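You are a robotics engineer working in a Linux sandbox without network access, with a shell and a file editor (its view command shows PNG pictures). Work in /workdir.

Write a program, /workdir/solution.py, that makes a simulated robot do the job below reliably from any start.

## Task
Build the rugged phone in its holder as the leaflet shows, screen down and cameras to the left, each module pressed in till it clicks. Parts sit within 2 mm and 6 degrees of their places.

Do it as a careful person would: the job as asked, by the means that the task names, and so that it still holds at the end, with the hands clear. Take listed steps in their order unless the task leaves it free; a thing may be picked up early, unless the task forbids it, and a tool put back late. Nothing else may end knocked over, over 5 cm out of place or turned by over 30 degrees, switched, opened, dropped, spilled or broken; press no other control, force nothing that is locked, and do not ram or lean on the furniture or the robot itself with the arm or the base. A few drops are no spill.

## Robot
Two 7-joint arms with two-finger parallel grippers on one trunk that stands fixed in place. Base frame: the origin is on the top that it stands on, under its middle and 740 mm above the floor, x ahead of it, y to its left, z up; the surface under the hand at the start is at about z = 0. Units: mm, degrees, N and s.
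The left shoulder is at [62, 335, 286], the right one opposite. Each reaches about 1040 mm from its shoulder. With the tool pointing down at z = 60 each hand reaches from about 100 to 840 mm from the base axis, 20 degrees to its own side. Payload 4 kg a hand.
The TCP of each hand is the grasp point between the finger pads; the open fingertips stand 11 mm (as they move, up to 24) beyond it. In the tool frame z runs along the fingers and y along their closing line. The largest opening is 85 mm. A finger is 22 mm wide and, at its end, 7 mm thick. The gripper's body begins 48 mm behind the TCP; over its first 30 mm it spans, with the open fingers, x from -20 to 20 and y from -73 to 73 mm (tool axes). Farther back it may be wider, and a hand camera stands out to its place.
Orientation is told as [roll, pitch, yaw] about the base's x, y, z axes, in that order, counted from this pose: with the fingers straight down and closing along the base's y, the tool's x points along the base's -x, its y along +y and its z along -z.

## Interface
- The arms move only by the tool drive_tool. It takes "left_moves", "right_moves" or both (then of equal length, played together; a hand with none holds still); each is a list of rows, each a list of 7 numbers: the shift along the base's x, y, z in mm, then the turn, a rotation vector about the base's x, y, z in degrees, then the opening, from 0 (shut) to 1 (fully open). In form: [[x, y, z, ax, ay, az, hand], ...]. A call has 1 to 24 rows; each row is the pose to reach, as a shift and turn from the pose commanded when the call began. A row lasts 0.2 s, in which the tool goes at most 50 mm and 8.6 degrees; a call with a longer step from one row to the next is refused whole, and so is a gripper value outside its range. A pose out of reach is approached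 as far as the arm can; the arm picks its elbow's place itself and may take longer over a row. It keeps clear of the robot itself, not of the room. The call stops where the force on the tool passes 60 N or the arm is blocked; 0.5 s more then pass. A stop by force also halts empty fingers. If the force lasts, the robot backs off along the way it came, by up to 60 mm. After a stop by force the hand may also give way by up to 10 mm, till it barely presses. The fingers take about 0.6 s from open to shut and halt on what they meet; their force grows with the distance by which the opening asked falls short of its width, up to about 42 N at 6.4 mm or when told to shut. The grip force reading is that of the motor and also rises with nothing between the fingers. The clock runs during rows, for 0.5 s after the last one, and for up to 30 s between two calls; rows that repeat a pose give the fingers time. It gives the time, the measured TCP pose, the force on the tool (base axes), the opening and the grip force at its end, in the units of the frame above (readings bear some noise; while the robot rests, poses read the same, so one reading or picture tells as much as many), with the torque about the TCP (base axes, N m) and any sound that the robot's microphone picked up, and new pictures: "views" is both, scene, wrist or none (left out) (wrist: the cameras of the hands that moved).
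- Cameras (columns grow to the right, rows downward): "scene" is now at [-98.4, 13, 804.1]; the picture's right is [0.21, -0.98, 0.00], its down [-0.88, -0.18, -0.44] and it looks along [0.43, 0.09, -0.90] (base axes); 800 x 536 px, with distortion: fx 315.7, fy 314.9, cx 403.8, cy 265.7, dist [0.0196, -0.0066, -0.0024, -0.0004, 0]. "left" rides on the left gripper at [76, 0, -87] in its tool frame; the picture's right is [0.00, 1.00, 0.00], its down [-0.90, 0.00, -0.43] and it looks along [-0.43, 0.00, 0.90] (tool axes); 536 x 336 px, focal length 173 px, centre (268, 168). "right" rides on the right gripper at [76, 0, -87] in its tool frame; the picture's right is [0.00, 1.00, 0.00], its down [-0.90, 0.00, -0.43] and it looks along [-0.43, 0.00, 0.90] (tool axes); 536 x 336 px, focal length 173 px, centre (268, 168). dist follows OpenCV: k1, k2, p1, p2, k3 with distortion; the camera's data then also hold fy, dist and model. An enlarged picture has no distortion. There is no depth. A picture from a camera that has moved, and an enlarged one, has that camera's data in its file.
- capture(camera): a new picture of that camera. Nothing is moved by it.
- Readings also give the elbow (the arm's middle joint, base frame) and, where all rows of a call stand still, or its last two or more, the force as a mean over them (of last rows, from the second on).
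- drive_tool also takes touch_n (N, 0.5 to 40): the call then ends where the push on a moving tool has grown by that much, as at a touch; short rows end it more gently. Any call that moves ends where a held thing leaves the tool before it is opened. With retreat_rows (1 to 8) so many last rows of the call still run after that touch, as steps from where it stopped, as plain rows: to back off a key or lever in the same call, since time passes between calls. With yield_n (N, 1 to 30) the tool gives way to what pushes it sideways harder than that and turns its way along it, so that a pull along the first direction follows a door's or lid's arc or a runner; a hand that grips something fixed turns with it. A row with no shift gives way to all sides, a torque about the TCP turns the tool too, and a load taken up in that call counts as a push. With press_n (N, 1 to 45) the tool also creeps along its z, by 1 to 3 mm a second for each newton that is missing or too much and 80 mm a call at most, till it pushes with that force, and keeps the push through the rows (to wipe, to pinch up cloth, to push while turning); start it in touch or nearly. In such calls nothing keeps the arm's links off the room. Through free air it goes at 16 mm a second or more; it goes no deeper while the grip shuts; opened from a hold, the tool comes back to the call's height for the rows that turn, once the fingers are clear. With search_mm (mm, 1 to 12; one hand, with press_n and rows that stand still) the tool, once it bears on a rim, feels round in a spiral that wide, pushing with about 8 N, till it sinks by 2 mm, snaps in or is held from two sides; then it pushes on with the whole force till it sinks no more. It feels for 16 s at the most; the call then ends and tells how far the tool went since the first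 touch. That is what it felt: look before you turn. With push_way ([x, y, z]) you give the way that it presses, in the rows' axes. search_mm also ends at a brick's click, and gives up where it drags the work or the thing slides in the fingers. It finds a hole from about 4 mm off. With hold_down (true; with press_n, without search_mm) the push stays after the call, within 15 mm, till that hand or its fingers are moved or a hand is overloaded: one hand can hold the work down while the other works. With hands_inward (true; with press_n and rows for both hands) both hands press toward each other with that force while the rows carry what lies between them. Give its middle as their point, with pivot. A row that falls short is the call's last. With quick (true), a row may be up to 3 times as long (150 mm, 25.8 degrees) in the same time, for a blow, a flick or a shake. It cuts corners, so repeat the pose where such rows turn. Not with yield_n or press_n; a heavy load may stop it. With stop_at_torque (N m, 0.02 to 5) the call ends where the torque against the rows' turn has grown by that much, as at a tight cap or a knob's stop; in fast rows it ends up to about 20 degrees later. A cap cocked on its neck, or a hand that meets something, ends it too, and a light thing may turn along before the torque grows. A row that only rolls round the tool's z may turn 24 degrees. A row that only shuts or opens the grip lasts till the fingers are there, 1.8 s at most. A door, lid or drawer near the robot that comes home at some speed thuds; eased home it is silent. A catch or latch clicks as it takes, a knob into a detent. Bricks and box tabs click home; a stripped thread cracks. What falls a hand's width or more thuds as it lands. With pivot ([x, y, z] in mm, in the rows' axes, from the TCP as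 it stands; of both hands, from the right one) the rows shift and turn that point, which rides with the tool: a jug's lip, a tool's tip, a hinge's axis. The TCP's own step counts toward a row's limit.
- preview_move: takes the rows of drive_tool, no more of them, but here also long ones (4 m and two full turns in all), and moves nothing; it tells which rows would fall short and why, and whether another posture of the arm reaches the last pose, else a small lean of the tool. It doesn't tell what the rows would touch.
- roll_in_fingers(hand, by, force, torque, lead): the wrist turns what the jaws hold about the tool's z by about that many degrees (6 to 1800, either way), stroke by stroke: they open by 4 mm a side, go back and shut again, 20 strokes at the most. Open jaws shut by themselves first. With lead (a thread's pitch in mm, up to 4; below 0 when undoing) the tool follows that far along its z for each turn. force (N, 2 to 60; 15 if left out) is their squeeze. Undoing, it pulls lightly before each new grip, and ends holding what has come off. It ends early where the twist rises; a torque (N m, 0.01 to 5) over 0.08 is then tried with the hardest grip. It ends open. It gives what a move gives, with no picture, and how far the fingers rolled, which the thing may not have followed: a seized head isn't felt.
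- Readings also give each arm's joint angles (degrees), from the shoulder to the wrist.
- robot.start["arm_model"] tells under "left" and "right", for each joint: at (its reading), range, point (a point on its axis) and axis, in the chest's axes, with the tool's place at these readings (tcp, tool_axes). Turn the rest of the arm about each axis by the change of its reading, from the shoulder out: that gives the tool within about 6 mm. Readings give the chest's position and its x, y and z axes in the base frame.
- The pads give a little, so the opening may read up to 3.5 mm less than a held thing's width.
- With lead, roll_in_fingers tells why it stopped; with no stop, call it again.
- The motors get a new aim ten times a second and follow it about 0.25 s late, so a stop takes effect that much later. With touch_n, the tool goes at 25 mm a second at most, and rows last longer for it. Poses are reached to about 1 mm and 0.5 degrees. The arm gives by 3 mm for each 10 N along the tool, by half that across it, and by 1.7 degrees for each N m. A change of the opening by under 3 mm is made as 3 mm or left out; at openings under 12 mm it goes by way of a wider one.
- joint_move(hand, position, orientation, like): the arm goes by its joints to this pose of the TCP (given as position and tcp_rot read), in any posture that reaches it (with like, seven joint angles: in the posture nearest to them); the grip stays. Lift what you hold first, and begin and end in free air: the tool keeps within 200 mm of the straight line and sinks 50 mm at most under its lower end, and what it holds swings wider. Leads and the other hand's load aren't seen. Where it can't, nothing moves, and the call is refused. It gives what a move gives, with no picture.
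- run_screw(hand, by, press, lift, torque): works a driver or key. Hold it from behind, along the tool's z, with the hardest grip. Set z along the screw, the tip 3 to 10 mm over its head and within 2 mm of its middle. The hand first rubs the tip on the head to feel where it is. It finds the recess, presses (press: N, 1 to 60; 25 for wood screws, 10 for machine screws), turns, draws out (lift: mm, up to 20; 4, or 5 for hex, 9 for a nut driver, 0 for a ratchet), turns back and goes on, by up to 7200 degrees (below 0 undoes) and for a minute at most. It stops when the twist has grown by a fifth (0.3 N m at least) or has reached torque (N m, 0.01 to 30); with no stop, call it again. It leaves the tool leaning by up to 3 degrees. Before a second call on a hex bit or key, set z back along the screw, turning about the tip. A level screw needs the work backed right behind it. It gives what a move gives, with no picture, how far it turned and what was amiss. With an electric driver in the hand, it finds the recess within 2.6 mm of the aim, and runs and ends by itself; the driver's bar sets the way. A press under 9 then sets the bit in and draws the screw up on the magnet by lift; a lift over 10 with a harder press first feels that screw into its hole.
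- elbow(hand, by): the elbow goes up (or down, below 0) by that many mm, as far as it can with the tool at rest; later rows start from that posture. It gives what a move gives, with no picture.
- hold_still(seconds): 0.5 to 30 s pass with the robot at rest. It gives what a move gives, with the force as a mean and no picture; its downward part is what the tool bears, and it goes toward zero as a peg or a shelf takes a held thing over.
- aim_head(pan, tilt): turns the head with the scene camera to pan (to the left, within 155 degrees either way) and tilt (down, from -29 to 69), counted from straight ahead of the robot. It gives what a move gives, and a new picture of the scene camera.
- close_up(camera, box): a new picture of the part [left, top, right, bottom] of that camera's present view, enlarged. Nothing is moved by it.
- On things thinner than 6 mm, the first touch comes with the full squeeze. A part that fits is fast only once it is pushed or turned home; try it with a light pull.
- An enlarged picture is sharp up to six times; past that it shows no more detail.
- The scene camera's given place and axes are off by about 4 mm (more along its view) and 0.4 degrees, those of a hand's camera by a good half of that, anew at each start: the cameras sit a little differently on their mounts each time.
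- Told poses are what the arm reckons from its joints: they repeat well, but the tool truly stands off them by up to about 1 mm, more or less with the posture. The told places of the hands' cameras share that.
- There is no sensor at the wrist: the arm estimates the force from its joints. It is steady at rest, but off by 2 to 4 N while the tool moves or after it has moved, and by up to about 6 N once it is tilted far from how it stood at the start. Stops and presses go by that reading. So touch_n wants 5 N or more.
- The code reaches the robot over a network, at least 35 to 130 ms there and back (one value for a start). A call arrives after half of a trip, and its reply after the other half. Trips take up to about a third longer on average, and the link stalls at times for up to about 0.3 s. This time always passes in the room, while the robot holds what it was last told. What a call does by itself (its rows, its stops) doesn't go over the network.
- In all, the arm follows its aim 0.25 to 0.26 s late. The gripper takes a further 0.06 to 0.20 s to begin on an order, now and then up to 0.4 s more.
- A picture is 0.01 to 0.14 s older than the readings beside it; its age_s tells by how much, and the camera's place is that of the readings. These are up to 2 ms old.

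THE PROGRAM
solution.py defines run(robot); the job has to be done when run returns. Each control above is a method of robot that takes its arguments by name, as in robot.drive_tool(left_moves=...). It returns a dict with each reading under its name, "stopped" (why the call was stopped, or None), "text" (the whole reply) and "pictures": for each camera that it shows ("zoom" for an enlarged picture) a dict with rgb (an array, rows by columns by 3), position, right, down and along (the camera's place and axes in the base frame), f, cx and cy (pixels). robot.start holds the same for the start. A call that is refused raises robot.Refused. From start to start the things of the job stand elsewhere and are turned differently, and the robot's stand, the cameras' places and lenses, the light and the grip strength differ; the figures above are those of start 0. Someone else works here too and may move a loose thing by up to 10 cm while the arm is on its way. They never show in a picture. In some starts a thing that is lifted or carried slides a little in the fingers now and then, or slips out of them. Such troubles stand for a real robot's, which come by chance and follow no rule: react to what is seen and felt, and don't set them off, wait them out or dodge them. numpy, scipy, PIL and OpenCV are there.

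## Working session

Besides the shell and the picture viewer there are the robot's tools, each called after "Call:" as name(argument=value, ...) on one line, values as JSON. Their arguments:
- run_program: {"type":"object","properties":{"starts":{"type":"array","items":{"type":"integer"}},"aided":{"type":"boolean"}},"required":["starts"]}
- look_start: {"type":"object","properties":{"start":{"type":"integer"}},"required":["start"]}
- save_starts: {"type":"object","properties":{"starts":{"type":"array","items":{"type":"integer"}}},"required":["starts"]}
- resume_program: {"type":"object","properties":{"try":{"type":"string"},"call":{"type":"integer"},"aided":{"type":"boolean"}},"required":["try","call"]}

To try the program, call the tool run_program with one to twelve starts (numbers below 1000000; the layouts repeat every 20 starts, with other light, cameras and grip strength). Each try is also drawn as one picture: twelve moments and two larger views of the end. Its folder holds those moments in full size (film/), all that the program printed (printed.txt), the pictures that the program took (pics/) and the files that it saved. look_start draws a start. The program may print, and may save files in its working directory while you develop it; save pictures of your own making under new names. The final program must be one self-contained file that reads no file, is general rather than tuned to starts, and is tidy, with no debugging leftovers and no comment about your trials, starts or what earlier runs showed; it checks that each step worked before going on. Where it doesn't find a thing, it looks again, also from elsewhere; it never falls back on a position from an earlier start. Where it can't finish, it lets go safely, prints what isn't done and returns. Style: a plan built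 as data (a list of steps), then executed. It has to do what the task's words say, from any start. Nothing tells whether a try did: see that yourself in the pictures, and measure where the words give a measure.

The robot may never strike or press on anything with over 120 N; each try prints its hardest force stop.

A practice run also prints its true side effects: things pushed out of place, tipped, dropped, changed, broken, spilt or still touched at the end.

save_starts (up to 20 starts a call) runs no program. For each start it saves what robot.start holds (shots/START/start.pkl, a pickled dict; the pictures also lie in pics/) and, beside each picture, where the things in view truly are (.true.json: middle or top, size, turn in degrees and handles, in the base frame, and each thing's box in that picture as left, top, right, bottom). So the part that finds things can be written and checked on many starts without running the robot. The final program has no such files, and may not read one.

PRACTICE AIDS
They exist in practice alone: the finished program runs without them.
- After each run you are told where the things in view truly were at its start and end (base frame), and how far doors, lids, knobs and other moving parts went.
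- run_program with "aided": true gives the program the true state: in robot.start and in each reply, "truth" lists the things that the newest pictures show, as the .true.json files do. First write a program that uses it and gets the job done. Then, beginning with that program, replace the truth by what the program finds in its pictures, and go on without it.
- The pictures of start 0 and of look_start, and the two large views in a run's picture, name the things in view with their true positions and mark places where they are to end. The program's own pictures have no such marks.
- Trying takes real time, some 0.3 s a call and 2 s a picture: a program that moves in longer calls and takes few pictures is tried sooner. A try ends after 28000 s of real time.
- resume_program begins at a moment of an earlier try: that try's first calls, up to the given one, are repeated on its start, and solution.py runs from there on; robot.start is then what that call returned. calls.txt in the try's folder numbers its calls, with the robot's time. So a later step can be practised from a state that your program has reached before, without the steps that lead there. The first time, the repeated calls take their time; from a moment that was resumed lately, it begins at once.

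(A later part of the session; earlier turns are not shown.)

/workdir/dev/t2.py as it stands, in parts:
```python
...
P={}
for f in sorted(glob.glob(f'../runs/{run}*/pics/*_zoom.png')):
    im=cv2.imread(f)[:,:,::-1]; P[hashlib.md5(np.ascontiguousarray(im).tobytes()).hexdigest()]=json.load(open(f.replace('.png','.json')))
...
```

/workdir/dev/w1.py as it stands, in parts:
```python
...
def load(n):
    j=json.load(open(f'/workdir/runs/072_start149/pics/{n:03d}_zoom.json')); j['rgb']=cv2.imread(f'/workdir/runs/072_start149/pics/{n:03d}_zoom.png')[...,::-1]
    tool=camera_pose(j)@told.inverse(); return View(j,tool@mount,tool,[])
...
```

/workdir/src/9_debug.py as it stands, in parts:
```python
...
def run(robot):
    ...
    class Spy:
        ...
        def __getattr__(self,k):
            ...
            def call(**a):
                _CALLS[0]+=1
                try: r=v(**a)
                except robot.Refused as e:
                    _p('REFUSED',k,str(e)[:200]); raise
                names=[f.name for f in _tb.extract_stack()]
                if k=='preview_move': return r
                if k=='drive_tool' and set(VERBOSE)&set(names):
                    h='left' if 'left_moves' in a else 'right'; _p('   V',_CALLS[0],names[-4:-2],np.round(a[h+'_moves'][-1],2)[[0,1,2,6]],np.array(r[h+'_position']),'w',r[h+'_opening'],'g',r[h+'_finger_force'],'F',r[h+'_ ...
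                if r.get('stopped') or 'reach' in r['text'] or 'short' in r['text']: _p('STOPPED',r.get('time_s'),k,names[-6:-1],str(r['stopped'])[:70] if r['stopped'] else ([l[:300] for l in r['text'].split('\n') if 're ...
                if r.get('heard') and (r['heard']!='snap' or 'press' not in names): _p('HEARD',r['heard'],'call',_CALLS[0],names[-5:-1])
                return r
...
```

View /workdir/runs/078_start176/film.png

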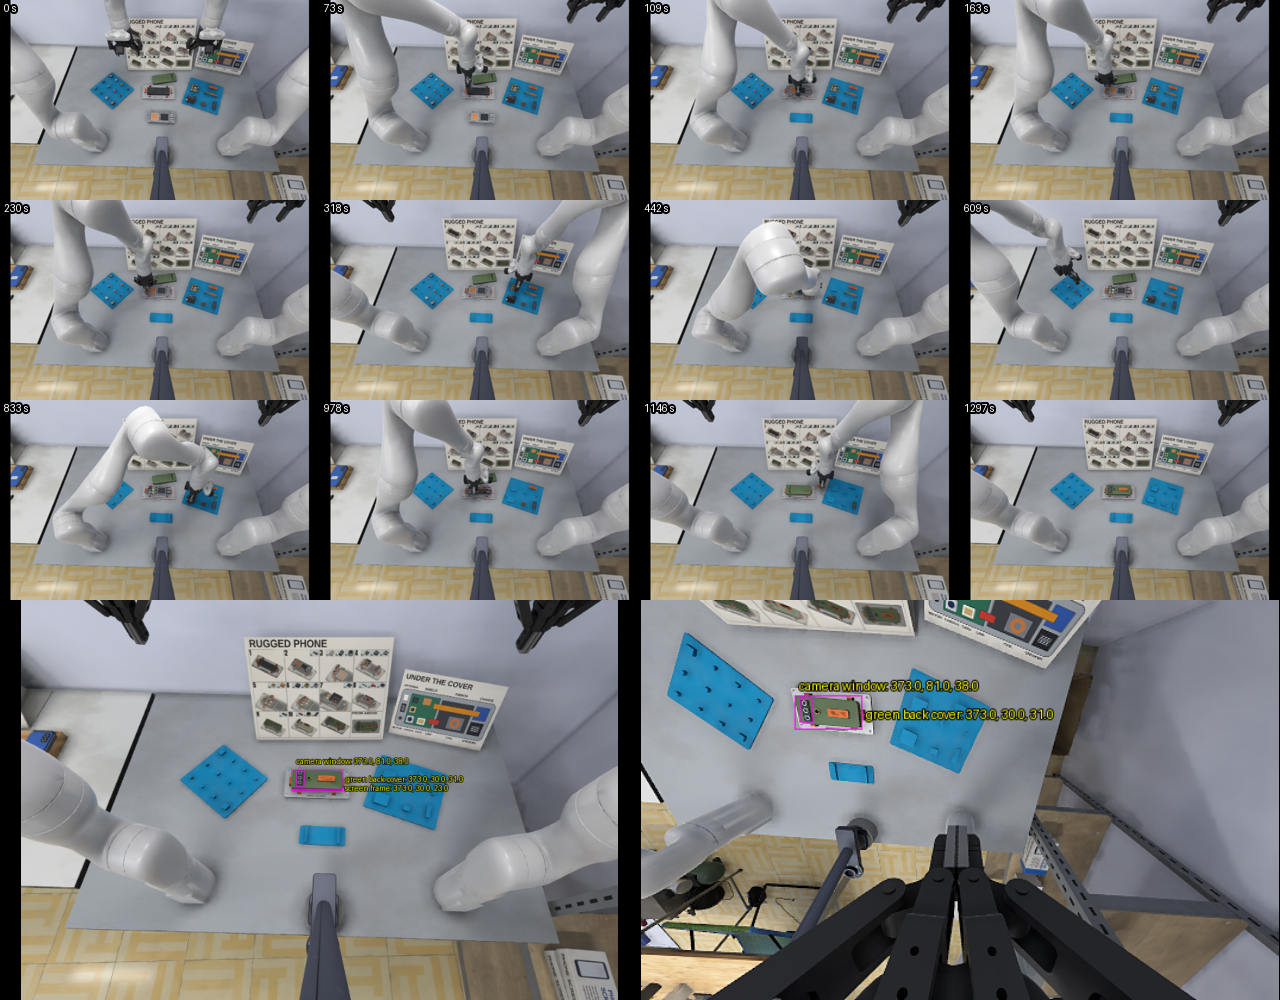

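```bash
cd /workdir && cat > dev/lastpics.py <<'E'
import sys, cv2, numpy as np, glob
run=sys.argv[1]; k=int(sys.argv[2]); ims=[]
for d in sorted(glob.glob(f"/workdir/runs/{run}_start*")):
    f=sorted(glob.glob(d+"/pics/*_zoom.png"), key=lambda p:int(p.split("/")[-1].split("_")[0]))[k]
    im=cv2.imread(f); S=380; s=S/max(im.shape[:2]); im=cv2.resize(im,None,fx=s,fy=s,interpolation=cv2.INTER_AREA)
    c=np.zeros((S,S,3),np.uint8); c[:im.shape[0],:im.shape[1]]=im[:S,:S]
    cv2.putText(c,d.split("start")[-1]+" "+f.split("/")[-1][:4],(4,18),0,0.6,(0,255,255),2); ims.append(c)
cv2.imwrite("/workdir/pics/last.png",np.vstack([np.hstack(ims[i:i+4]) for i in range(0,12,4)]))
E
python dev/lastpics.py 078 -1; sed -n 1,140p src/6_plan.py
```

```text
# ---------------------------------------------------------------- the plan

@dataclass(frozen=True)
class Hold:
    """A way to grip a part."""
    closing: str            # the axis of the part along which the fingers close
    width: float            # its width there
    top: float              # its height there
    at: tuple = (0, 0)      # where the middle of the fingers is
    bite: float = 3.9       # how far down its sides the fingertips go

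    def tool(self, flip, pitch=0):
        """The tool in the frame of the part. Pitched, with the camera up, it grips with its pads' lower corners."""
        slope = np.tan(np.radians(abs(pitch)))
        to_corner = min(PAD_HALF_WIDTH, 0.4 * self.bite / (slope + 1e-9))
        middle = tool_pose((*self.at, self.top - self.bite + 0.5 * to_corner * slope),
                           flip + (90 if self.closing == "u" else 0), (0, pitch))
        return middle @ Pose((np.sign(pitch) * (PAD_HALF_WIDTH - to_corner), 0, -tip_reach(self.width)))


@dataclass(frozen=True, eq=False)
class Lie:
    """A way in which a part can lie, and how it is gripped then. On its side, its top faces -u."""
    model: Model
    holds: tuple
    flips: tuple = (0, 180)
    pitch: float = 0.0      # the pitch of the hand that suits best

    @property
    def tumbled(self):
        return self.model.plain

    @property
    def may_face_away(self):
        """Whether its outline leaves open which way its top faces."""
        return self.flips == (0,) and self.model.symmetry == 180


def tumbled_lies(upright):
    """The ways in which a small part can come to rest on its back or its side."""
    sides = [turn((0, -90, 0)) @ turn((0, 0, yaw)) for yaw in range(0, upright.symmetry, 90)]
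    for R in [turn((180, 0, 0)), *sides]:
        model = Tumbled(upright, R)
        length, width = 2 * model.half
        bulk = max(model.faces, key=lambda face: face.half.prod() * face.depth)
        across = Hold("v", width, model.top, (bulk.u * (length < 30), 0), model.top)
        along = Hold("u", length, model.top, (0, bulk.v), model.top)
        if R[2, 2] < -0.5 and min(length, width) < 30:
            yield Lie(model, (across,) * int(length < 30) + (along,) * int(width < 30), pitch=-30)
        elif R[2, 2] > -0.5 and model.top < 4.8 * min(length, width) and bulk.z - bulk.depth < 3:
            yield Lie(model, (across,), flips=(0,), pitch=-18)


@dataclass(frozen=True)
class Step:
    """One part to be fitted."""
    part: str
    title: str
    seat: tuple             # where its foot belongs, in the frame of the phone
    holds: tuple            # the ways to grip it, the usual one first
    press: tuple            # where the shut fingertips press its top, clear of its neighbours
    clicks: bool = True
    fitted: tuple = ()      # the faces of what is already fitted to it

    @cached_property
    def model(self):
        return Model([*FACES[self.part], *self.fitted]) if self.fitted else MODELS[self.part]

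    @cached_property
    def lies(self):
        """The ways in which the part can lie, upright first."""
        return Lie(self.model, self.holds), *tumbled_lies(self.model)

    @property
    def touch(self):
        """The shut fingertips on the point that is pressed."""
        return Hold(self.holds[0].closing, 0, self.press[2], self.press[:2], bite=0)


def either_way(length, width, top, at=(0, 0)):
    """The two ways to grip a block: along it and across it."""
    return Hold("u", length, top, at), Hold("v", width, top)


PLAN = [
    Step("frame", "screen frame", (0, 0, 0), (Hold("v", 64, 4, bite=7),), (10, 0, 4), clicks=False),
    Step("antenna", "antenna block", (-67.5, 17.5, 4), either_way(8, 11, 5), (0, 0, 5)),
    Step("earpiece", "earpiece", (-67.5, 0, 4), either_way(8, 14, 5), (0, -3, 5)),
    Step("motor", "coin motor", (-67.5, -18, 4), either_way(9, 9, 4.1), (0, -4.5, 4.2)),
    Step("board", "main board", (-35.5, 0, 4),
         (Hold("v", 52, 2.1, (9, 0)), Hold("u", 47.5, 3.4, (0, -14))), (1, 0, 6)),
    Step("speaker", "loudspeaker", (58.5, -13, 4), either_way(21, 22, 5.2), (0, 0, 6)),
    Step("charge", "charge board", (58.5, 13, 4), either_way(21, 22, 2.1), (0, -1, 5.5)),
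    Step("card", "card module", (-31.5, -17, 6), either_way(14, 12, 4.1, (0, -2)), (0, -3.5, 4)),
    Step("shield", "copper shield", (-31.5, 17, 6), either_way(14, 12, 4.1, (0, 3.5)), (0, 4.5, 4)),
    Step("small", "small camera", (-51, 16, 6), either_way(9, 9, 5.1), (0, 0, 6.2)),
    Step("medium", "medium camera", (-51, 0, 6), either_way(11, 11, 5.6), (0, -3, 6.7)),
    Step("large", "large camera", (-51, -17, 6), either_way(13, 13, 6.1), (0, -3, 7.2)),
    Step("cell", "cell", (18, 0, 4), either_way(52, 48, 5.7)[::-1], (0, 0, 6.2)),
    Step("ribbon", "bridge ribbon", (18.25, 12, 6),
         (Hold("v", 9, 7.7), *[Hold("v", 10, 7, (34.75 * end, 0)) for end in SIGNS]), (0, 0, 7.7)),
    Step("link", "power link", (-10.5, -14, 6), (Hold("v", 10, 7, (-6, 0)),), (-5, 0, 7.1)),
    Step("coil", "charging coil", (24, -10, 10), either_way(26, 22, 2.5, (0, -2)), (0, 0, 3)),
    Step("cover", "back cover", (0, 0, 4), (Hold("v", 64, 12, bite=6),), (0, 0, 12)),
    Step("grip", "finger grip", (28, 0, 16), either_way(50, 18, 4.1)[::-1], (0, 0, 4)),
    Step("reader", "fingerprint reader", (-24, 0, 16), either_way(12, 12, 4.1)[::-1], (0, 0, 4)),
    Step("window", "camera window", (-51, 0, 16), either_way(18, 50, 4.1), (0, 0, 4.2)),
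]
```

View /workdir/pics/last.png

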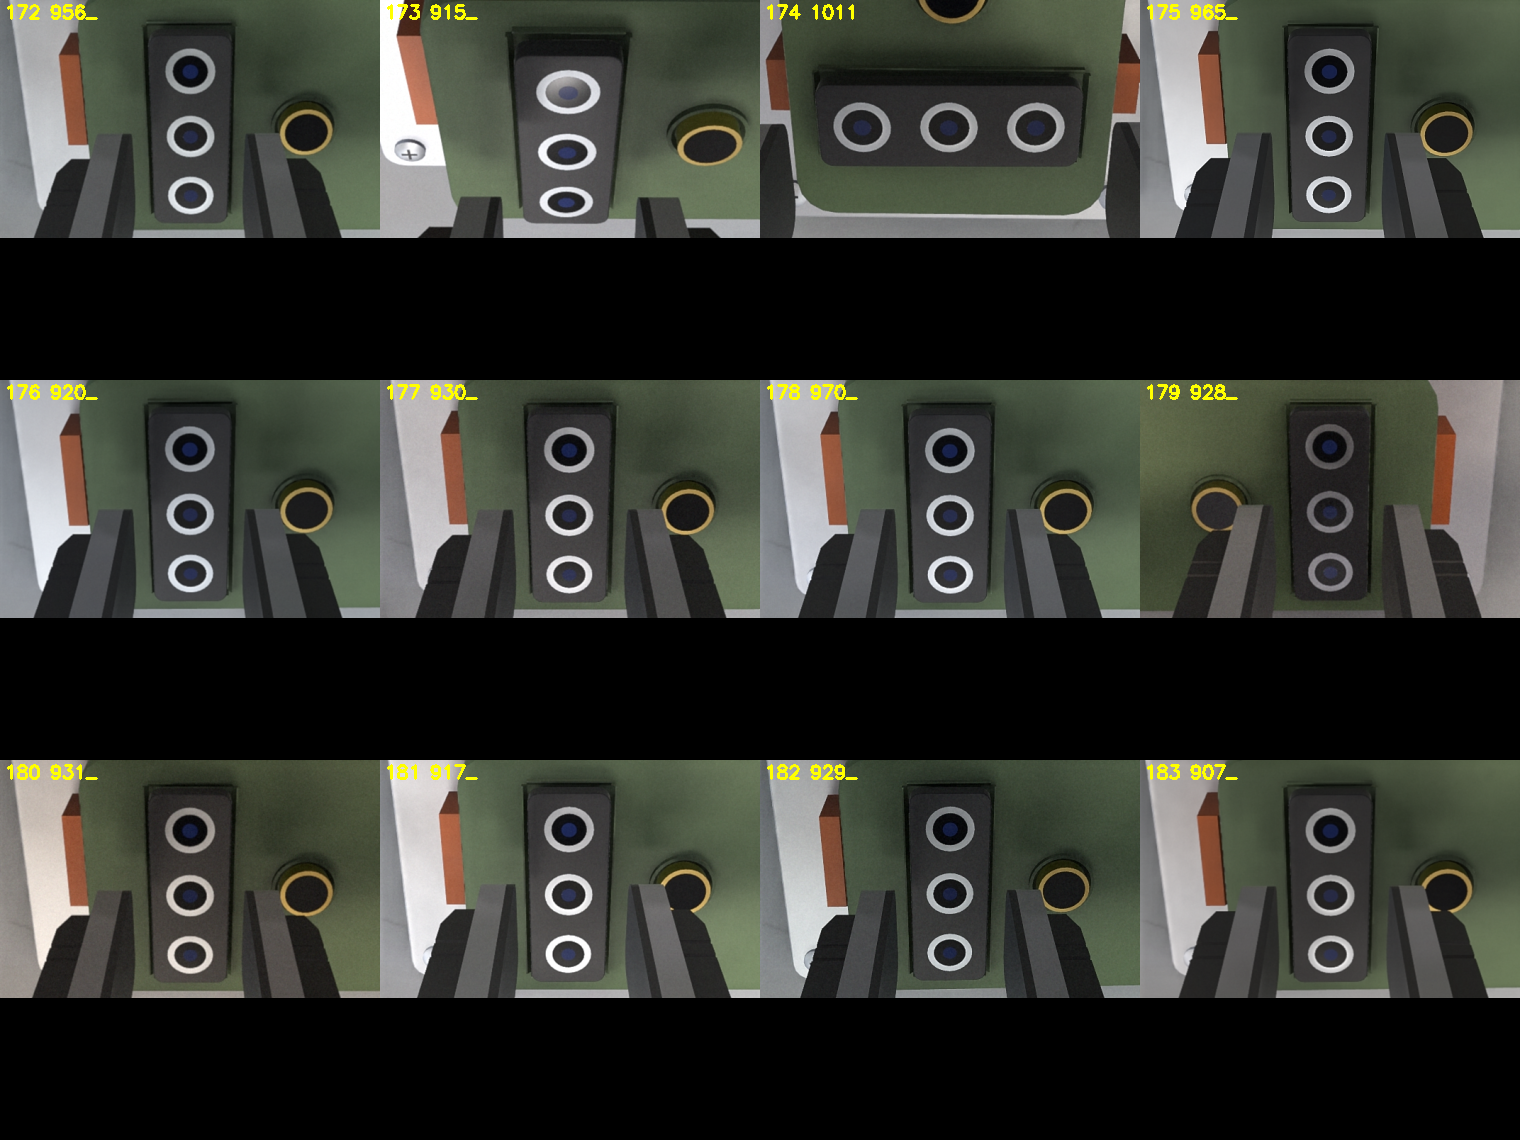

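```bash
cd /workdir && cat src/7_job.py
```

```text
# ---------------------------------------------------------------- the table

TABLE_CENTRE, TABLE_REACH = np.array([300.0, 90.0]), np.array([300.0, 600.0])
WORK_WIDTH = 500.0      # to either side of the holder; beyond it the table ends and furniture may stand
HOLDER_PLAY = 3.0       # how far the phone may seem to lie from where the holder was first measured
HOLDER_TILT = 1.4       # a phone that seems to slope more has got onto one of the holder's stops
WIDE_TILE, FINE_TILE = (600, 800), (150, 250)
SURVEY_ROUNDS = ((20, 0.5), (0, 0.75), (0, 0.55), (0, 0.3))     # least size, least score
HOVER, STEP_BACK, LAID_BACK = 18.0, 45.0, 62.0
PITCHES = (0, -4, 4, -8, 8, -13, 13, -18, 18, -24, 24, -30, 30)
CARRY_CLEARANCE, CARRY_MARGIN, CARRY_STRIDE, CARRY_CLIMB = 9.0, 8.0, 12.0, 8.0
SURE, CLEAR, LIKELY, DOUBTFUL = 0.74, 0.66, 0.6, 0.52     # how well a fit agrees with the pictures
HAND_UNDERSIDE = np.array([(x, y, z) for x, back in ((-21, range(-48, -80, -6)), (-45, range(-80, -200, -6)))
                           for y in range(-54, 55, 6) for z in back])


class Missing(Trouble):
    """A part is not where it was thought to be."""


def stepped_back(pose):
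    """The tool drawn back so that its camera is nearly over what was under the fingers."""
    offset = pose.R @ (76, 0, -111) * (1, 1, 0)
    return pose.shifted(-offset * max(0.4, 1 - 31 / np.linalg.norm(offset)))


@dataclass(frozen=True)
class Grasp:
    """A hand on a loose part."""
    arm: Arm
    hold: Hold
    flip: float
    pitch: float
    tool: Pose = None       # in the frame of the part
    opening: float = 0.0    # on the way down
    bite: float = 0.0       # how far down its sides the fingertips can get

    @property
    def way(self):
        return self.arm, self.hold, self.flip

    @property
    def usual(self):
        return self.hold.tool(self.flip, self.pitch)

    @property
    def pinch(self):
        """The middle of the grip at the fingertips, in the tool frame."""
        return self.usual.inverse().apply((*self.hold.at, self.hold.top - self.hold.bite))


class Table:
    """What is known of the things on the table, and how to get at them."""

    def __init__(self, arms):
        self.arms = arms
        self.columns = np.array([arm.shoulder[:2] for arm in arms] + [(0, 0)])
        self.mats, self.stands, self.places = [], {}, {}
        self.holder, self.phone, self.built = None, Pose((*TABLE_CENTRE, 0)), []

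    @property
    def things(self):
        """Everything that is known to stand on the table, as poses with faces."""
        return [*[(pose, [face]) for pose, face in self.mats],
                *[(pose, stand_faces(name)) for name, pose in self.stands.items()],
                (self.phone, self.built),
                *[(pose, FACES[name]) for name, pose in self.places.items()]]

    def seat_of(self, step):
        return self.phone @ Pose(step.seat)

    def relief(self, centre, reach=130.0, step=0.25):
        return Relief(self.things, centre, reach, step)

    def like_phone(self, model, pose):
        """Of the poses in which a part looks the same, the one that is turned most like the phone."""
        return pose @ Pose.level(0, 0, 0, wrap(pose.yaw - self.phone.yaw, model.symmetry) + self.phone.yaw - pose.yaw)

    # ---- finding things

    def nearest_arm(self, point):
        return min(self.arms, key=lambda arm: np.linalg.norm(arm.shoulder[:2] - point[:2]))

    def is_taken(self, point):
        """Whether a loose thing is known to lie there."""
        return any(np.all(np.abs(pose.inverse().apply(point)[:2]) < MODELS[name].half)
                   for name, pose in self.places.items())

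    def beyond_work(self, points):
        return np.abs(points[..., 1] - self.phone.p[1]) - WORK_WIDTH

    def is_clear_of_leaflets(self, point):
        u, v, _ = self.phone.inverse().apply(point)
        return v < 130 - 0.15 * abs(u)

    def hits(self, models, areas, foot, may_lean=False):
        """The places that look like these models, the likeliest first. An area is pictures, centre and reach."""
        found = [(score, key, pose) for key, model in models.items() for views, centre, reach in areas
                 for score, pose in candidates(model, views, np.r_[centre, foot], reach, 6, self.things, may_lean)]
        return best_first(hit for hit in found if hit[0] > 0.3 and self.beyond_work(hit[2].p) < 0)

    def note(self, names, areas, foot):
        """Notes where these things lie: first the large and the plain ones, then the rest in the places left."""
        for least_size, least_score in SURVEY_ROUNDS:
            models = {name: MODELS[name] for name in names
                      if name not in self.places and MODELS[name].size > least_size}
            for score, name, pose in self.hits(models, areas, foot):
                if score > least_score and name not in self.places and not self.is_taken(pose.p):
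                    self.places[name] = pose

    def halves(self, tile, radius=PARKING_RADIUS):
        """Each half of the table, as its arm sees it from high up."""
        for arm in self.arms:
            arm.park(radius)
        reach = TABLE_REACH * (1, 0.62)
        centres = [TABLE_CENTRE + (0, np.sign(arm.shoulder[1])) * (TABLE_REACH - reach) for arm in self.arms]
        return [(arm.scan(centre, reach, tile), centre, reach) for arm, centre in zip(self.arms, centres)]

    def find_holder(self):
        for tile, radius in ((WIDE_TILE, PARKING_RADIUS), (FINE_TILE, PARKING_RADIUS + 90)):
            for _, _, holder in self.hits({"holder": MODELS["holder"]}, self.halves(tile, radius), 0):
                self.phone = Pose.level(*holder.p[:2], BED_HEIGHT, wrap(holder.yaw + 90, 180) - 90)
                self.built = moved(FACES["holder"], (0, 0, -BED_HEIGHT))
                return
        raise Trouble("the holder is not to be seen")

    def survey(self, steps, radius=PARKING_RADIUS):
        """Finds the mats, and the parts for these steps, afresh."""
        names, halves = [step.part for step in steps], self.halves(WIDE_TILE, radius)
        stands, self.mats, self.stands, self.places = self.stands, [], {}, {}
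        self.note([name for name in names if name == "frame"], halves, STAND_HEIGHT)
        self.note([name for name in names if name == "cover"], halves, 0)
        self.mats = blue_mats([view for views, *_ in halves for view in views], TABLE_CENTRE, TABLE_REACH)
        boxes = [(pose.p[:2], np.abs(pose.R[:2, :2]) @ face.half) for pose, face in self.mats]
        areas = [(self.nearest_arm(centre).scan(centre, reach, FINE_TILE), centre, reach) for centre, reach in boxes]
        self.note([name for name in names if name not in ("frame", "cover")], areas, STAND_HEIGHT)
        self.stands = {**self.places, **stands}

    def bring(self, arm, pose, opening):
        """Takes an empty hand to a pose, with the other arm out of the way."""
        for other in self.arms:
            if other is not arm:
                other.park()
        if np.linalg.norm(arm.aim.p - pose.p) > 1.5 * STEP_BACK or (arm.aim.R.T @ pose.R)[0, 0] < 0.9:
            arm.travel(arm.within_reach(at_height(pose, max(pose.p[2], TRAVEL_HEIGHT))))
        arm.stand_at(pose, opening)

    def look_down_on(self, point, height, reach, choice):
        """Pictures of what is round a point, from the easiest of many vantages or from a later choice."""
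        vantages = [(arm, stepped_back(tool_pose((*point[:2], height), yaw)))
                    for arm in self.arms for yaw in range(0, 360, 30)]
        arm, vantage = sorted(vantages, key=lambda option: self.awkwardness(*option))[choice]
        self.bring(arm, vantage, FULL_OPENING)
        return [(arm.scan(point[:2], np.full(2, reach), reach), point[:2], np.full(2, reach))]

    def likeliest(self, step, areas, foot, least_score):
        """The likeliest places of a part in these areas, each with the way it seems to lie."""
        hits, found = self.hits({lie: lie.model for lie in step.lies}, areas, foot, may_lean=True), []
        for score, lie, pose in sorted(hits, key=lambda hit: 0.1 * hit[1].tumbled - hit[0]):
            if score > least_score and all(np.linalg.norm(pose.p - other.p) > 9 for _, other in found):
                found.append((lie, pose))
        return [(lie, pose) for lie, pose in found if self.is_clear_of_leaflets(pose.p) or foot > 1][:4]

    def sightings(self, step, near):
        """Where a part may be: close to where it last was, further round, anywhere, and so again from elsewhere."""
        if near is not None and np.linalg.norm((near - self.seat_of(step).p)[:2]) < 30:
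            yield step.lies[0], up(self.seat_of(step), PROUD)
        for choice, radius, least_score in ((0, PARKING_RADIUS, 0.45), (4, PARKING_RADIUS + 90, 0.33)):
            for height, reach in ((170, 65.0), (300, 120.0)) if near is not None else ():
                with suppress(Trouble):
                    ground = np.median(self.relief(near, 40.0, 2.0).map)
                    areas = self.look_down_on(near, height, reach, choice)
                    yield from self.likeliest(step, areas, ground, least_score * step.model.vividness)
            self.survey(PLAN[[other.part for other in PLAN].index(step.part):], radius)
            if step.part in self.places:
                yield step.lies[0], self.places.pop(step.part)
            yield from self.likeliest(step, self.halves(FINE_TILE, radius), 0, least_score)

    # ---- choosing a hand

    def awkwardness(self, arm, pose):
        """How much a pose leans, strains the wrist, or nears the robot's columns, the table and the leaflet."""
        reached = arm.within_reach(pose)
        lean = np.linalg.norm(turn_vector(reached.R.T @ pose.R))
        radius, _, _, twist = arm.polar(reached)[:4]
        hand = reached.apply([(95, 0, -87), *[(30 * i, 65 * j, -60) for i in SIGNS for j in SIGNS]])
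        body = reached.apply([(0, 0, -100), (0, 0, -WRIST_BEHIND_TCP)])
        links = np.linspace(arm.shoulder, arm.shoulder + arm.wrist(reached), 12)
        to_mast = np.linalg.norm(links[:, :2], axis=1).min()
        behind = self.phone.inverse().apply(hand)[:, 1].max()
        return (5 * lean + abs(radius - 430) / 50 + abs(twist - 180) / 60 + max(0, abs(twist - 180) - 135)
                + 3 * max(0, 84 - self.to_columns(hand).min()) + 3 * max(0, 122 - self.to_columns(body).min())
                + 3 * max(0, 150 - self.to_other_arm(arm, body).min()) + 3 * max(0, 100 - to_mast)
                + 2 * max(0, 42 - hand[:, 2].min()) + max(0, behind - 130) + 3 * max(0, self.beyond_work(body).max()))

    def to_columns(self, points):
        return np.linalg.norm(points[..., None, :2] - self.columns, axis=-1).min(-1)

    def to_other_arm(self, arm, points):
        other, = (other for other in self.arms if other is not arm)
        return np.linalg.norm(points[..., :2] - other.shoulder[:2], axis=-1)

    def vantage(self, arm, tool, spot):
        """Where to look from on the way to a pose: from another angle, best with the camera over the spot."""
        back = stepped_back(tool)
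        others = [mean_pose([back, back, tool]), *[tool.shifted(side * STEP_BACK * tool.R[:, 1]) for side in SIGNS]]

        def cost(pose):
            first, second = (arm.within_reach(end) @ arm.mount for end in (pose, tool))
            apart = angle_between(first.p - tool.p, second.p - tool.p)
            off_centre = angle_between(first.R[:, 2], spot - first.p)
            return (self.awkwardness(arm, pose) + 25 * (pose is not back) + 25 * max(0, 13 - apart)
                    + 10 * max(0, off_centre - 33))

        return min([back, *others], key=cost)

    def best_grasp(self, step, lie, part, failed, favourite=None):
        """The grasp that gets the fingertips well down the part's sides, in an easy posture at both ends."""
        goal = at_height(part, 2 * BED_HEIGHT) if lie.tumbled else self.seat_of(step)
        round_part, round_goal = self.relief(part.p), self.relief(goal.p)

        def strain(grasp):
            ends = [pose @ grasp.usual for pose in (part, goal)]
            return (sum(self.awkwardness(grasp.arm, end)
                        + min(10, 0.5 * self.awkwardness(grasp.arm, stepped_back(up(end, HOVER)))) for end in ends)
                    + 1.2 * abs(grasp.pitch - lie.pitch) + 20 * (grasp.hold is not lie.holds[0])
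                    - 10 * (grasp.way == favourite)
                    + sum(10 * (grasp.hold is other.hold) + 20 * (grasp.way == other.way) for other in failed))

        grasps = [Grasp(*choice) for choice in product(self.arms, lie.holds, lie.flips, PITCHES)]
        best, least = None, np.inf
        for base, grasp in sorted(zip(map(strain, grasps), grasps), key=lambda option: option[0]):
            hold, usual = grasp.hold, grasp.arm.within_reach(part @ grasp.usual)
            along = np.cross(usual.R[:, 1], -part.R[:, 2])
            for gap in (10, 6, 3.5) if base < least else ():
                soles = finger_soles(hold.width, hold.width + gap)
                for offset in (0, -3, 3, -6, 6, -9, 9, -12, 12) if abs(grasp.pitch) < 10 else (0, -2, 2):
                    tool = usual.shifted(offset * along)
                    rise = max(0, -round_part.clearance(tool.apply(soles)))
                    tool = part.inverse() @ up(tool, rise)
                    fall = max(1.1, -round_goal.clearance((goal @ tool).apply(soles)))
                    lack = max(0, 3.5 - (hold.bite - rise))
                    cost = base + 25 * lack + 3 * rise + 2 * fall + 0.08 * offset ** 2 + 50 / gap
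                    if cost < least:
                        best, least = replace(grasp, tool=tool, opening=hold.width + gap, bite=hold.bite - rise), cost
        return best

    def way_out(self, model, part, grasp):
        """The bearing along which a part that is hemmed in soonest has room for itself and for the fingers."""
        relief = self.relief(part.p, model.radius + 80, 1.0)
        rooms = (part.apply(grid(np.linspace(-1, 1, 21), 2) * np.r_[model.half + 12, 0]),
                 (part @ grasp.usual).apply(finger_soles(grasp.hold.width, grasp.hold.width + 10)))

        def crowding(bearing):
            shifts = np.arange(0, 25, 5)[:, None] * turn((0, 0, bearing))[:, 0]
            return sum(np.maximum(relief.under(room + shift) - room[:, 2], 0).mean()
                       for room, shift in product(rooms, shifts))

        return min(range(0, 360, 15), key=crowding)

    # ---- carrying

    def way_over_flat_ground(self, arm, model, start, end):
        """A way for a held part that keeps clear of edges and other things, so that a slip does little harm."""
        relief = self.relief((start + end) / 2, np.abs(end - start).max() / 2 + 100, 4.0)
        wrists = relief.points - start + arm.wrist(arm.aim)
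        behind = self.phone.inverse().apply(relief.points)[..., 1]
        costs = (1 + 0.4 * np.minimum(relief.within(min(model.radius, 30) + 6, cv2.MORPH_GRADIENT), 10)
                 + 0.08 * (relief.within(28, cv2.MORPH_DILATE) - relief.map) + 0.3 * beyond_reach(wrists)
< truncated lines 270-496 >
...looks.append((place, self.grasp))
                self.guess = None

    def fit(self, part):
        if self.model.gap(part, self.seat) > NEAR_SEAT or part.tilt > 15 or self.touches >= TOUCHES:
            self.touches = 0
            with self.blaming_the_grasp():
                self.pick(part)
                self.place()
            part = self.look_at_seat()
        while self.touches < TOUCHES:
            self.touches += 1
            if not self.is_on_seat(part):
                self.nudge(part)
            elif self.press():
                self.table.built += moved(self.model.faces, self.step.seat)
                return
            part = self.look_again()
        raise Trouble("it does not go into its seat")

    def turn_over(self, part):
        """Gives a tumbled part a quarter turn on free ground, by laying the hand back with it."""
        arm = self.arm
        with self.blaming_the_grasp():
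            self.pick(part)
            laid_back = self.table.laid_back_pose(arm, self.model, part.p)
            self.carry_over(tool_pose(laid_back.p, yaw_and_lean(laid_back)[0]) @ self.held)
            load = np.vstack([self.model.corners(self.held), finger_soles(arm.opening, arm.opening + 5)])
            release = up(laid_back, RELEASE_HEIGHT - self.table.relief(laid_back.p).clearance(laid_back.apply(load)))
            arm.go(arm.within_reach(up(release, 14)))
            arm.go(arm.within_reach(release), touch_n=12)
        self.table.log("turned", self.step, arm, extra=(arm.pose @ self.held @ self.model.own, self.grasp.pitch, arm.pose))
        self.let_go(arm.pose @ self.held)
        self.guess = None

    @contextmanager
    def blaming_the_grasp(self):
        """Makes another grasp likelier next time, unless the part was missing or has only slipped."""
        try:
            yield
        except Trouble as trouble:
            if not isinstance(trouble, Missing) and (self.held is None or self.arm.holds(self.grasp.hold.width)):
                self.failed.append(self.grasp)
            raise

    def sight_phone(self, part):
        """Measures the phone for this grasp. Where the part hides it, the last measurement stands."""
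        if self.table.sight_phone(self.step, self.grasp):
            self.sighted = self.grasp.way
        elif np.linalg.norm((part.p - self.table.phone.p)[:2]) > self.model.radius:
            if self.failed and self.step.part != "frame":
                self.reseat_phone()
            self.guess = part
            raise Trouble("the phone does not look as it should")

    def reseat_phone(self):
        """Does the first step again, with all that is in the frame by now."""
        table, frame, in_holder = self.table, PLAN[0], len(FACES["holder"])
        tips = (table.phone @ frame.touch.tool(0)).apply(finger_soles(0, 0))
        press = np.subtract(frame.press, (0, 0, table.relief(table.phone.p).clearance(tips)))
        step = replace(frame, press=tuple(press), fitted=tuple(table.built[in_holder + len(frame.model.faces):]))
        table.built, table.places[frame.part], self.failed = table.built[:in_holder], table.phone, []
        Fitting(table, step).carry_out()

    def locate(self):
        """Chooses a grasp, and measures the phone and the part with the hand turned that way."""
        table, step = self.table, self.step
        part, sure_of_top, self.guess = table.like_phone(self.model, self.guess), False, None
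        shunned = self.failed + [grasp for place, grasp in self.vain_looks if np.linalg.norm(place - part.p) < 20]
        self.grasp = table.best_grasp(step, self.lie, part, shunned, self.sighted)
        for _ in range(5):
            way, expected = self.grasp.way, self.lie
            if way != self.sighted and not expected.tumbled and not step.fitted:
                self.sight_phone(part)
            self.lie, part, view = table.inspect(step, expected, self.grasp, part)
            if self.lie is not expected:
                part = table.like_phone(self.model, part)
            elif expected.may_face_away and not sure_of_top:
                sure_of_top = True
                top = fit_level(step.model, part @ self.model.own, view, 0.9, (1, 1, 1, 3, 3, 3))[1]
                table.log("top", step, self.arm, [view], part @ self.model.own, top)
                if top < CLEAR:
                    part, way = part @ Pose.level(0, 0, 0, 180), None
            self.guess, self.last_seen = part, part.p
            self.grasp = table.best_grasp(step, self.lie, part, shunned, way)
            if self.grasp.way == way:
                return part
        raise Trouble("there is no clear way to take it")

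    # ---- from where it lies to its seat

    def pick(self, part):
        """Grips the part. The fingers close the last bit gently, or they may ride up over a thin one."""
        arm, hold, opening = self.arm, self.grasp.hold, self.grasp.opening
        hemmed_in = self.grasp.bite < LEAST_BITE and self.model.gap(part, self.seat) > NEAR_SEAT
        hard_to_take = len(self.failed) % 3 == 2 and not self.table.is_on_stand(self.step, part)
        if hemmed_in or hard_to_take:
            self.draw_clear(part)
            raise Trouble("it had to be drawn into the open")
        tool = part @ self.grasp.tool
        room = self.table.relief(part.p).clearance(tool.apply(finger_soles(hold.width, opening)))
        tool = up(tool, max(0, 1.3 - room))
        above = tool.shifted(part.R[:, 2] * (self.model.top + 5))
        arm.go(arm.within_reach(at_height(above, max(above.p[2], arm.aim.p[2]))), opening)
        arm.go(arm.within_reach(above))
        arm.go(tool, touch_n=12)
        arm.settle(tool)
        if np.linalg.norm(arm.pose.p - tool.p) > 2:
            raise Trouble("the hand does not get down to it")
        if opening > hold.width + NEARLY_SHUT + 3:
            arm.set_opening(hold.width + NEARLY_SHUT)
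        if room < 1.3:
            arm.rest_on_ground(3.2)
        arm.set_opening(hold.width - SQUEEZE)
        self.table.log("gripped", self.step, arm, extra=(part.inverse() @ arm.pose, hold.closing, self.grasp.pitch, opening))
        if not arm.holds(hold.width):
            raise Trouble("the fingers missed it")
        held = arm.pose.inverse() @ part
        roll = np.degrees(np.arcsin(held.R[1, 2]))
        self.held, self.sightings = Pose(held.p, turn((-roll, 0, 0)) @ held.R), None

    def stroke(self, start, end, depth):
        """Takes the part along under a light touch of the shut fingertips."""
        arm = self.arm
        arm.go(arm.within_reach(up(start, 12)), 0)
        arm.go(up(start, -depth), stride=4)
        arm.go(up(end, -depth), stride=0.8)
        arm.go(arm.within_reach(up(end, 12)), stride=5)

    def draw_clear(self, part):
        """Strokes the part away from what hems it in. On the table it follows only about half of each stroke."""
        arm, bearing = self.arm, self.table.way_out(self.model, part, self.grasp)
        way, top = turn((0, 0, bearing))[:, 0], part.apply((0, 0, self.model.top))
        tools = [tool_pose(top + (0, 0, tip_reach(0)), bearing + 90 * side) for side in SIGNS]
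        tool = arm.within_reach(min(tools, key=lambda pose: self.table.awkwardness(arm, pose)))
        self.table.bring(arm, up(tool, 30), 0)
        self.table.log("drag", self.step, arm, extra=(bearing, self.grasp.bite, tool))
        for start, end in STROKES:
            self.stroke(tool.shifted(start * way), tool.shifted(end * way), 1.5)
        self.guess = part.shifted(0.5 * STROKES[-1][1] * way)

    def carry_over(self, place):
        self.arm.follow(self.table.low_path(self.arm, self.model, self.held, place))

    def look_in_hand(self):
        """Measures the part between the fingers. Returns how far it has moved there."""
        arm, before = self.arm, self.held
        if not arm.holds(self.grasp.hold.width):
            raise Trouble("it slipped out of the fingers")
        view = arm.look(self.model.corners(arm.pose @ before, 10))
        held, support = fit_in_hand(self.model, before, view, self.grasp.pinch)
        self.table.log("in hand", self.step, arm, [view], view.tool @ held, support, before.inverse() @ held)
        if support < DOUBTFUL:
            raise Trouble("it cannot be made out between the fingers")
        self.held = held
        return np.linalg.norm(self.model.corners(held) - self.model.corners(before), axis=1).mean()

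    def over(self, place, height):
        """The tool's pose for holding the part over a place."""
        return self.arm.within_reach(up(place, height) @ self.held.inverse())

    def lowest_over(self, place):
        """The lowest pose over a place at which the fingers can open."""
        width = self.grasp.hold.width
        soles = self.over(place, 0).apply(finger_soles(width, width + 5))
        return self.over(place, max(RELEASE_HEIGHT, 0.4 - self.table.relief(place.p).clearance(soles)))

    def place(self):
        """Takes the part over its seat, sees how it sits in the fingers, and lets go just above the seat."""
        arm = self.arm
        self.carry_over(self.seat)
        self.look_in_hand()
        for _ in range(4):
            release = self.lowest_over(self.seat)
            arm.go(at_height(release, max(arm.aim.p[2], release.p[2] + 5)), stride=10)
            arm.go(up(release, 5), stride=8)
            arm.go(release, stride=2.5)
            arm.settle(release)
            self.table.log("down", self.step, arm, extra=(release.inverse() @ arm.pose, release.p[2] - self.over(self.seat, 0).p[2]))
            if self.look_in_hand() < 0.7:
                break
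            arm.go(up(arm.aim, 6))
        self.let_go(self.seat)

    def let_go(self, place):
        self.arm.set_opening(self.grasp.hold.width + 5)
        self.held, self.guess, self.last_seen = None, place, place.p
        self.arm.go(self.arm.within_reach(up(self.arm.aim, HOVER - 2)), stride=8)

    def set_down(self, place):
        """Brings the held part down on a place, and tells whether that worked."""
        try:
            if np.linalg.norm(((self.arm.pose @ self.held).p - place.p)[:2]) > CARRY_STRIDE:
                self.carry_over(place)
            self.arm.go(self.lowest_over(place), touch_n=10)
            return True
        except Trouble as trouble:
            print(f"{self.step.title}: {trouble}")
            return False

    def free_hand(self):
        """After a trouble, sets down what is still held and lifts the hand clear."""
        if self.grasp is None:
            return
        arm = self.arm
        if self.held is not None:
            part = arm.pose @ self.held
            below = np.r_[part.p[:2], self.table.relief(part.p).under(part.apply(self.model.footprint())).max()]
            for spot in (self.table.free_spots(arm, self.model, part.p)[0][0], below):
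                if arm.holds(self.grasp.hold.width) and self.set_down(Pose.level(*spot, part.yaw)):
                    break
            if arm.holds(self.grasp.hold.width):
                return self.let_go(arm.pose @ self.held)
        if self.held is not None:
            self.held, self.guess, self.last_seen = None, None, (arm.pose @ self.held).p
        if arm.opening_aim > 0:
            arm.set_opening(max(arm.opening, self.grasp.hold.width + 3.5))
        arm.go(arm.within_reach(at_height(arm.aim, max(arm.aim.p[2], 85))), stride=10)

    # ---- on the seat

    def look_at_seat(self):
        """The pose of the part on its seat, or on the rim round it."""
        model, middle = self.model, (0, 0, self.model.level)
        view = self.arm.look(model.corners(self.seat, 6))
        resting = up(self.seat, PROUD if self.step.clicks else 0)
        pose, support = fit_askew(model, resting, view, 4.5)
        pose = best_yaw(model, slid_to_height(pose, middle, view, resting.p[2] + model.level), view)
        self.table.log("seated", self.step, self.arm, [view], pose, support, self.seat.inverse() @ pose)
        if merit_of(model, pose, [view], support) < DOUBTFUL or model.gap(pose, self.seat) > NEAR_SEAT:
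            raise Trouble("it has not landed on its seat")
        return pose

    def look_again(self):
        self.arm.stand_at(up(self.touching(self.seat), HOVER), 30)
        return self.look_at_seat()

    def is_on_seat(self, part):
        """Whether the part lies well enough to be pressed. With each touch a little less is asked."""
        amiss = max(self.model.gap(part, self.seat) / ON_SEAT, abs(wrap(part.yaw - self.seat.yaw)) / ASKEW)
        return self.arm.clicked or amiss < 1 + 0.15 * (self.touches - 1)

    def touching(self, part):
        """The tool with its shut fingertips on the point that is pressed."""
        poses = [Pose.level(*part.p, part.yaw) @ self.step.touch.tool(flip) for flip in (0, 180)]
        return self.arm.within_reach(min(poses, key=lambda pose: self.table.awkwardness(self.arm, pose)
                                         - 10 * pose.R[:, 0] @ self.arm.aim.R[:, 0]))

    def nudge(self, part):
        """Drags the part from the rim onto its seat."""
        start = self.touching(part)
        end = at_height(self.seat, part.p[2]) @ Pose.level(*part.p, part.yaw).inverse() @ start
        self.stroke(start, end, 2.5)

    def press(self):
        """Presses the part harder and harder, and tells whether it clicked or, if it has no catch, lies flat.

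        The press goes on past the click, further with each touch: a part that is not quite home springs out again.
        """
        arm, touch = self.arm, self.touching(self.seat)
        arm.go(arm.within_reach(up(touch, 12)), 0)
        arm.go(up(touch, 3))
        depth, strides_left = (PRESS_STRIDE, 2 * self.touches - 1) if self.step.clicks else (2 * PRESS_STRIDE, 0)
        while depth < PRESS_DEPTH:
            arm.drive([up(touch, -depth)] * 2)
            self.table.log("press", self.step, arm, extra=(touch.inverse() @ arm.pose, arm.push))
            if not strides_left or arm.push > PRESS_LIMIT:
                break
            depth += PRESS_STRIDE * (1 if arm.push < PRESS_LIMIT - 8 else 0.4)
            strides_left -= arm.clicked
        arm.go(arm.within_reach(up(touch, 12)), stride=5)
        return arm.clicked if self.step.clicks else self.look_again().tilt < FLAT


def run(robot):
    arms, to_do = [Arm(robot, side) for side in ("left", "right")], list(PLAN)
    table = Table(arms)
    try:
        for arm in arms:
            arm.park()
            arm.calibrate()
        table.find_holder()
        table.survey(PLAN)
        while to_do:
            for arm in arms:
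                arm.clicked = False
            Fitting(table, to_do[0]).carry_out()
            to_do.pop(0)
    except Trouble as trouble:
        print(f"Stopped at the {to_do[0].title}: {trouble}. Not fitted:", ", ".join(step.title for step in to_do))
    for arm in arms:
        with suppress(Trouble):
            arm.park()
```

View /workdir/runs/078_start175/film.png

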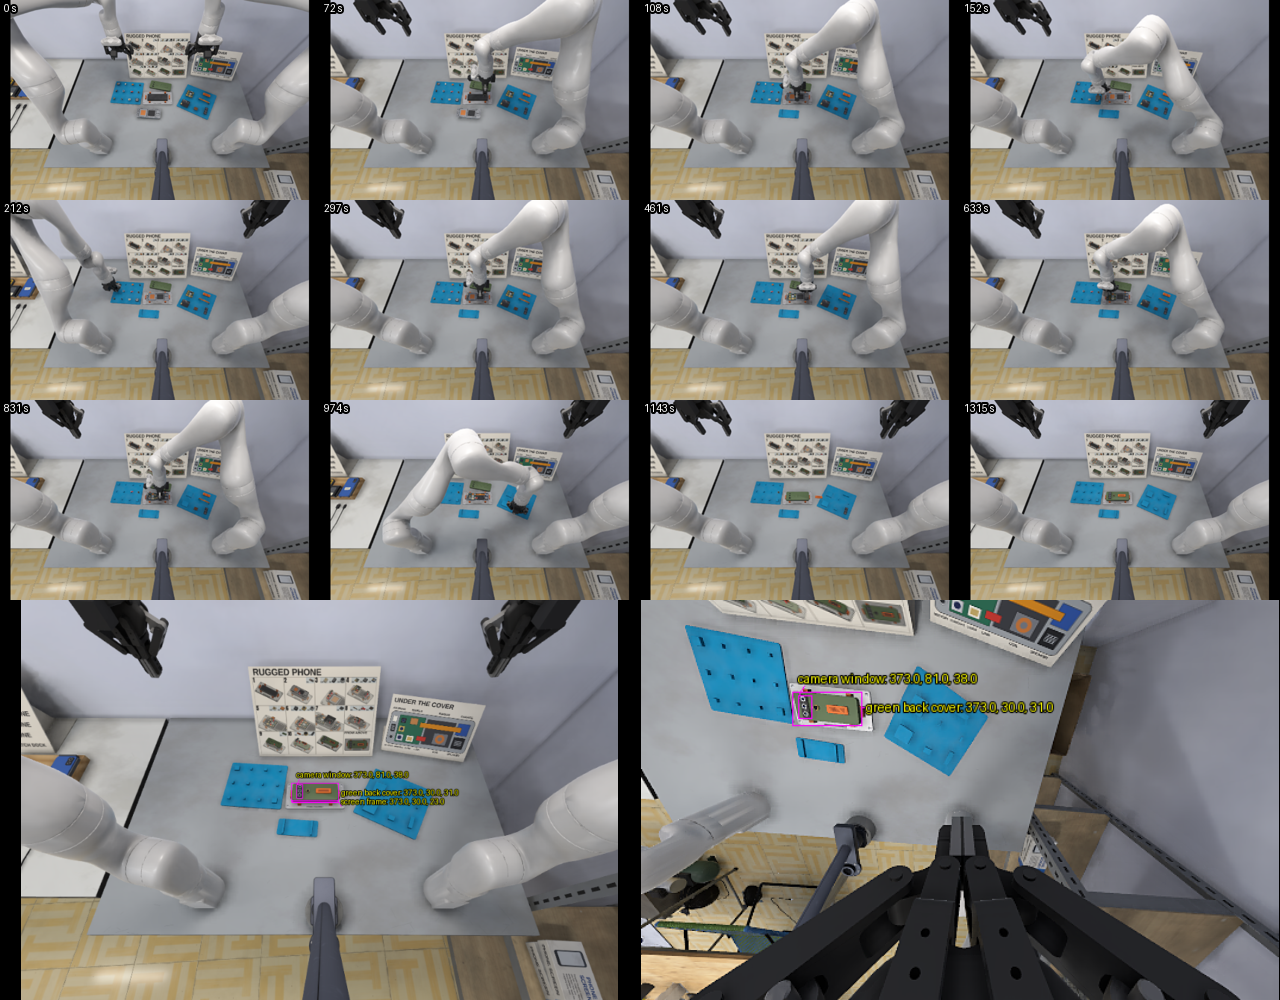

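```bash
cd /workdir && cat > dev/inside.py <<'E'
import sys, cv2, numpy as np, glob, json
sys.path.insert(0,"/workdir")
run="078"; ims=[]
centre={172:(323,130),173:(373,-20),174:(373,180),175:(373,30),176:(373,30),177:(373,130),178:(373,180),179:(373,-20),180:(373,-20),181:(373,180),182:(373,-20),183:(323,180)}
for d in sorted(glob.glob(f"/workdir/runs/{run}_start*")):
    s=int(d.split("start")[-1]); cx,cy=centre[s]
    fs=sorted(glob.glob(d+"/pics/*_zoom.png"), key=lambda p:int(p.split("/")[-1].split("_")[0]))
    k=3.0
    U,V=np.meshgrid(np.arange(-84,84,1/k),np.arange(40,-40,-1/k))
    P=np.stack([cx+V,cy-U,np.full_like(U,31.0)],-1)
    best=None
    for f in fs[::-1][:70]:
        j=json.load(open(f[:-3]+"json")); im=cv2.imread(f)
        Q=P-np.array(j["position"]); z=Q@np.array(j["along"])
        x=j["cx"]+j["f"]*(Q@np.array(j["right"]))/z; y=j["cy"]+j["f"]*(Q@np.array(j["down"]))/z
        inside=(z>0)&(x>=0)&(y>=0)&(x<im.shape[1])&(y<im.shape[0])
        if inside.mean()<0.85: continue
        o=cv2.remap(im,x.astype(np.float32),y.astype(np.float32),cv2.INTER_LINEAR)
        h=cv2.cvtColor(o,cv2.COLOR_BGR2HSV)
        m=(abs(U-10)<20)&(abs(V-13)<2)
        if ((h[m][:,0]<25)&(h[m][:,1]>120)).mean()>0.8: best=(f,o); break
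    f,o=best; cv2.putText(o,f"{s} {f.split('/')[-1][:4]}",(4,16),0,0.55,(0,0,255),2); ims.append(o)
cv2.imwrite("/workdir/pics/inside.png",np.vstack([np.hstack(ims[i:i+3]) for i in range(0,12,3)]))
E
cat runs/078_start176/pics/920_zoom.json | head -c 600; echo; python dev/inside.py
```

```text
{"position": [447.5, 80.1, 166.4], "right": [-0.0083, -1.0, 0.0006], "down": [-0.904, 0.0077, 0.4276], "along": [-0.4275, 0.003, -0.904], "f": 888.9, "cx": 272.9, "cy": 117.0, "age_s": 0.046}
```

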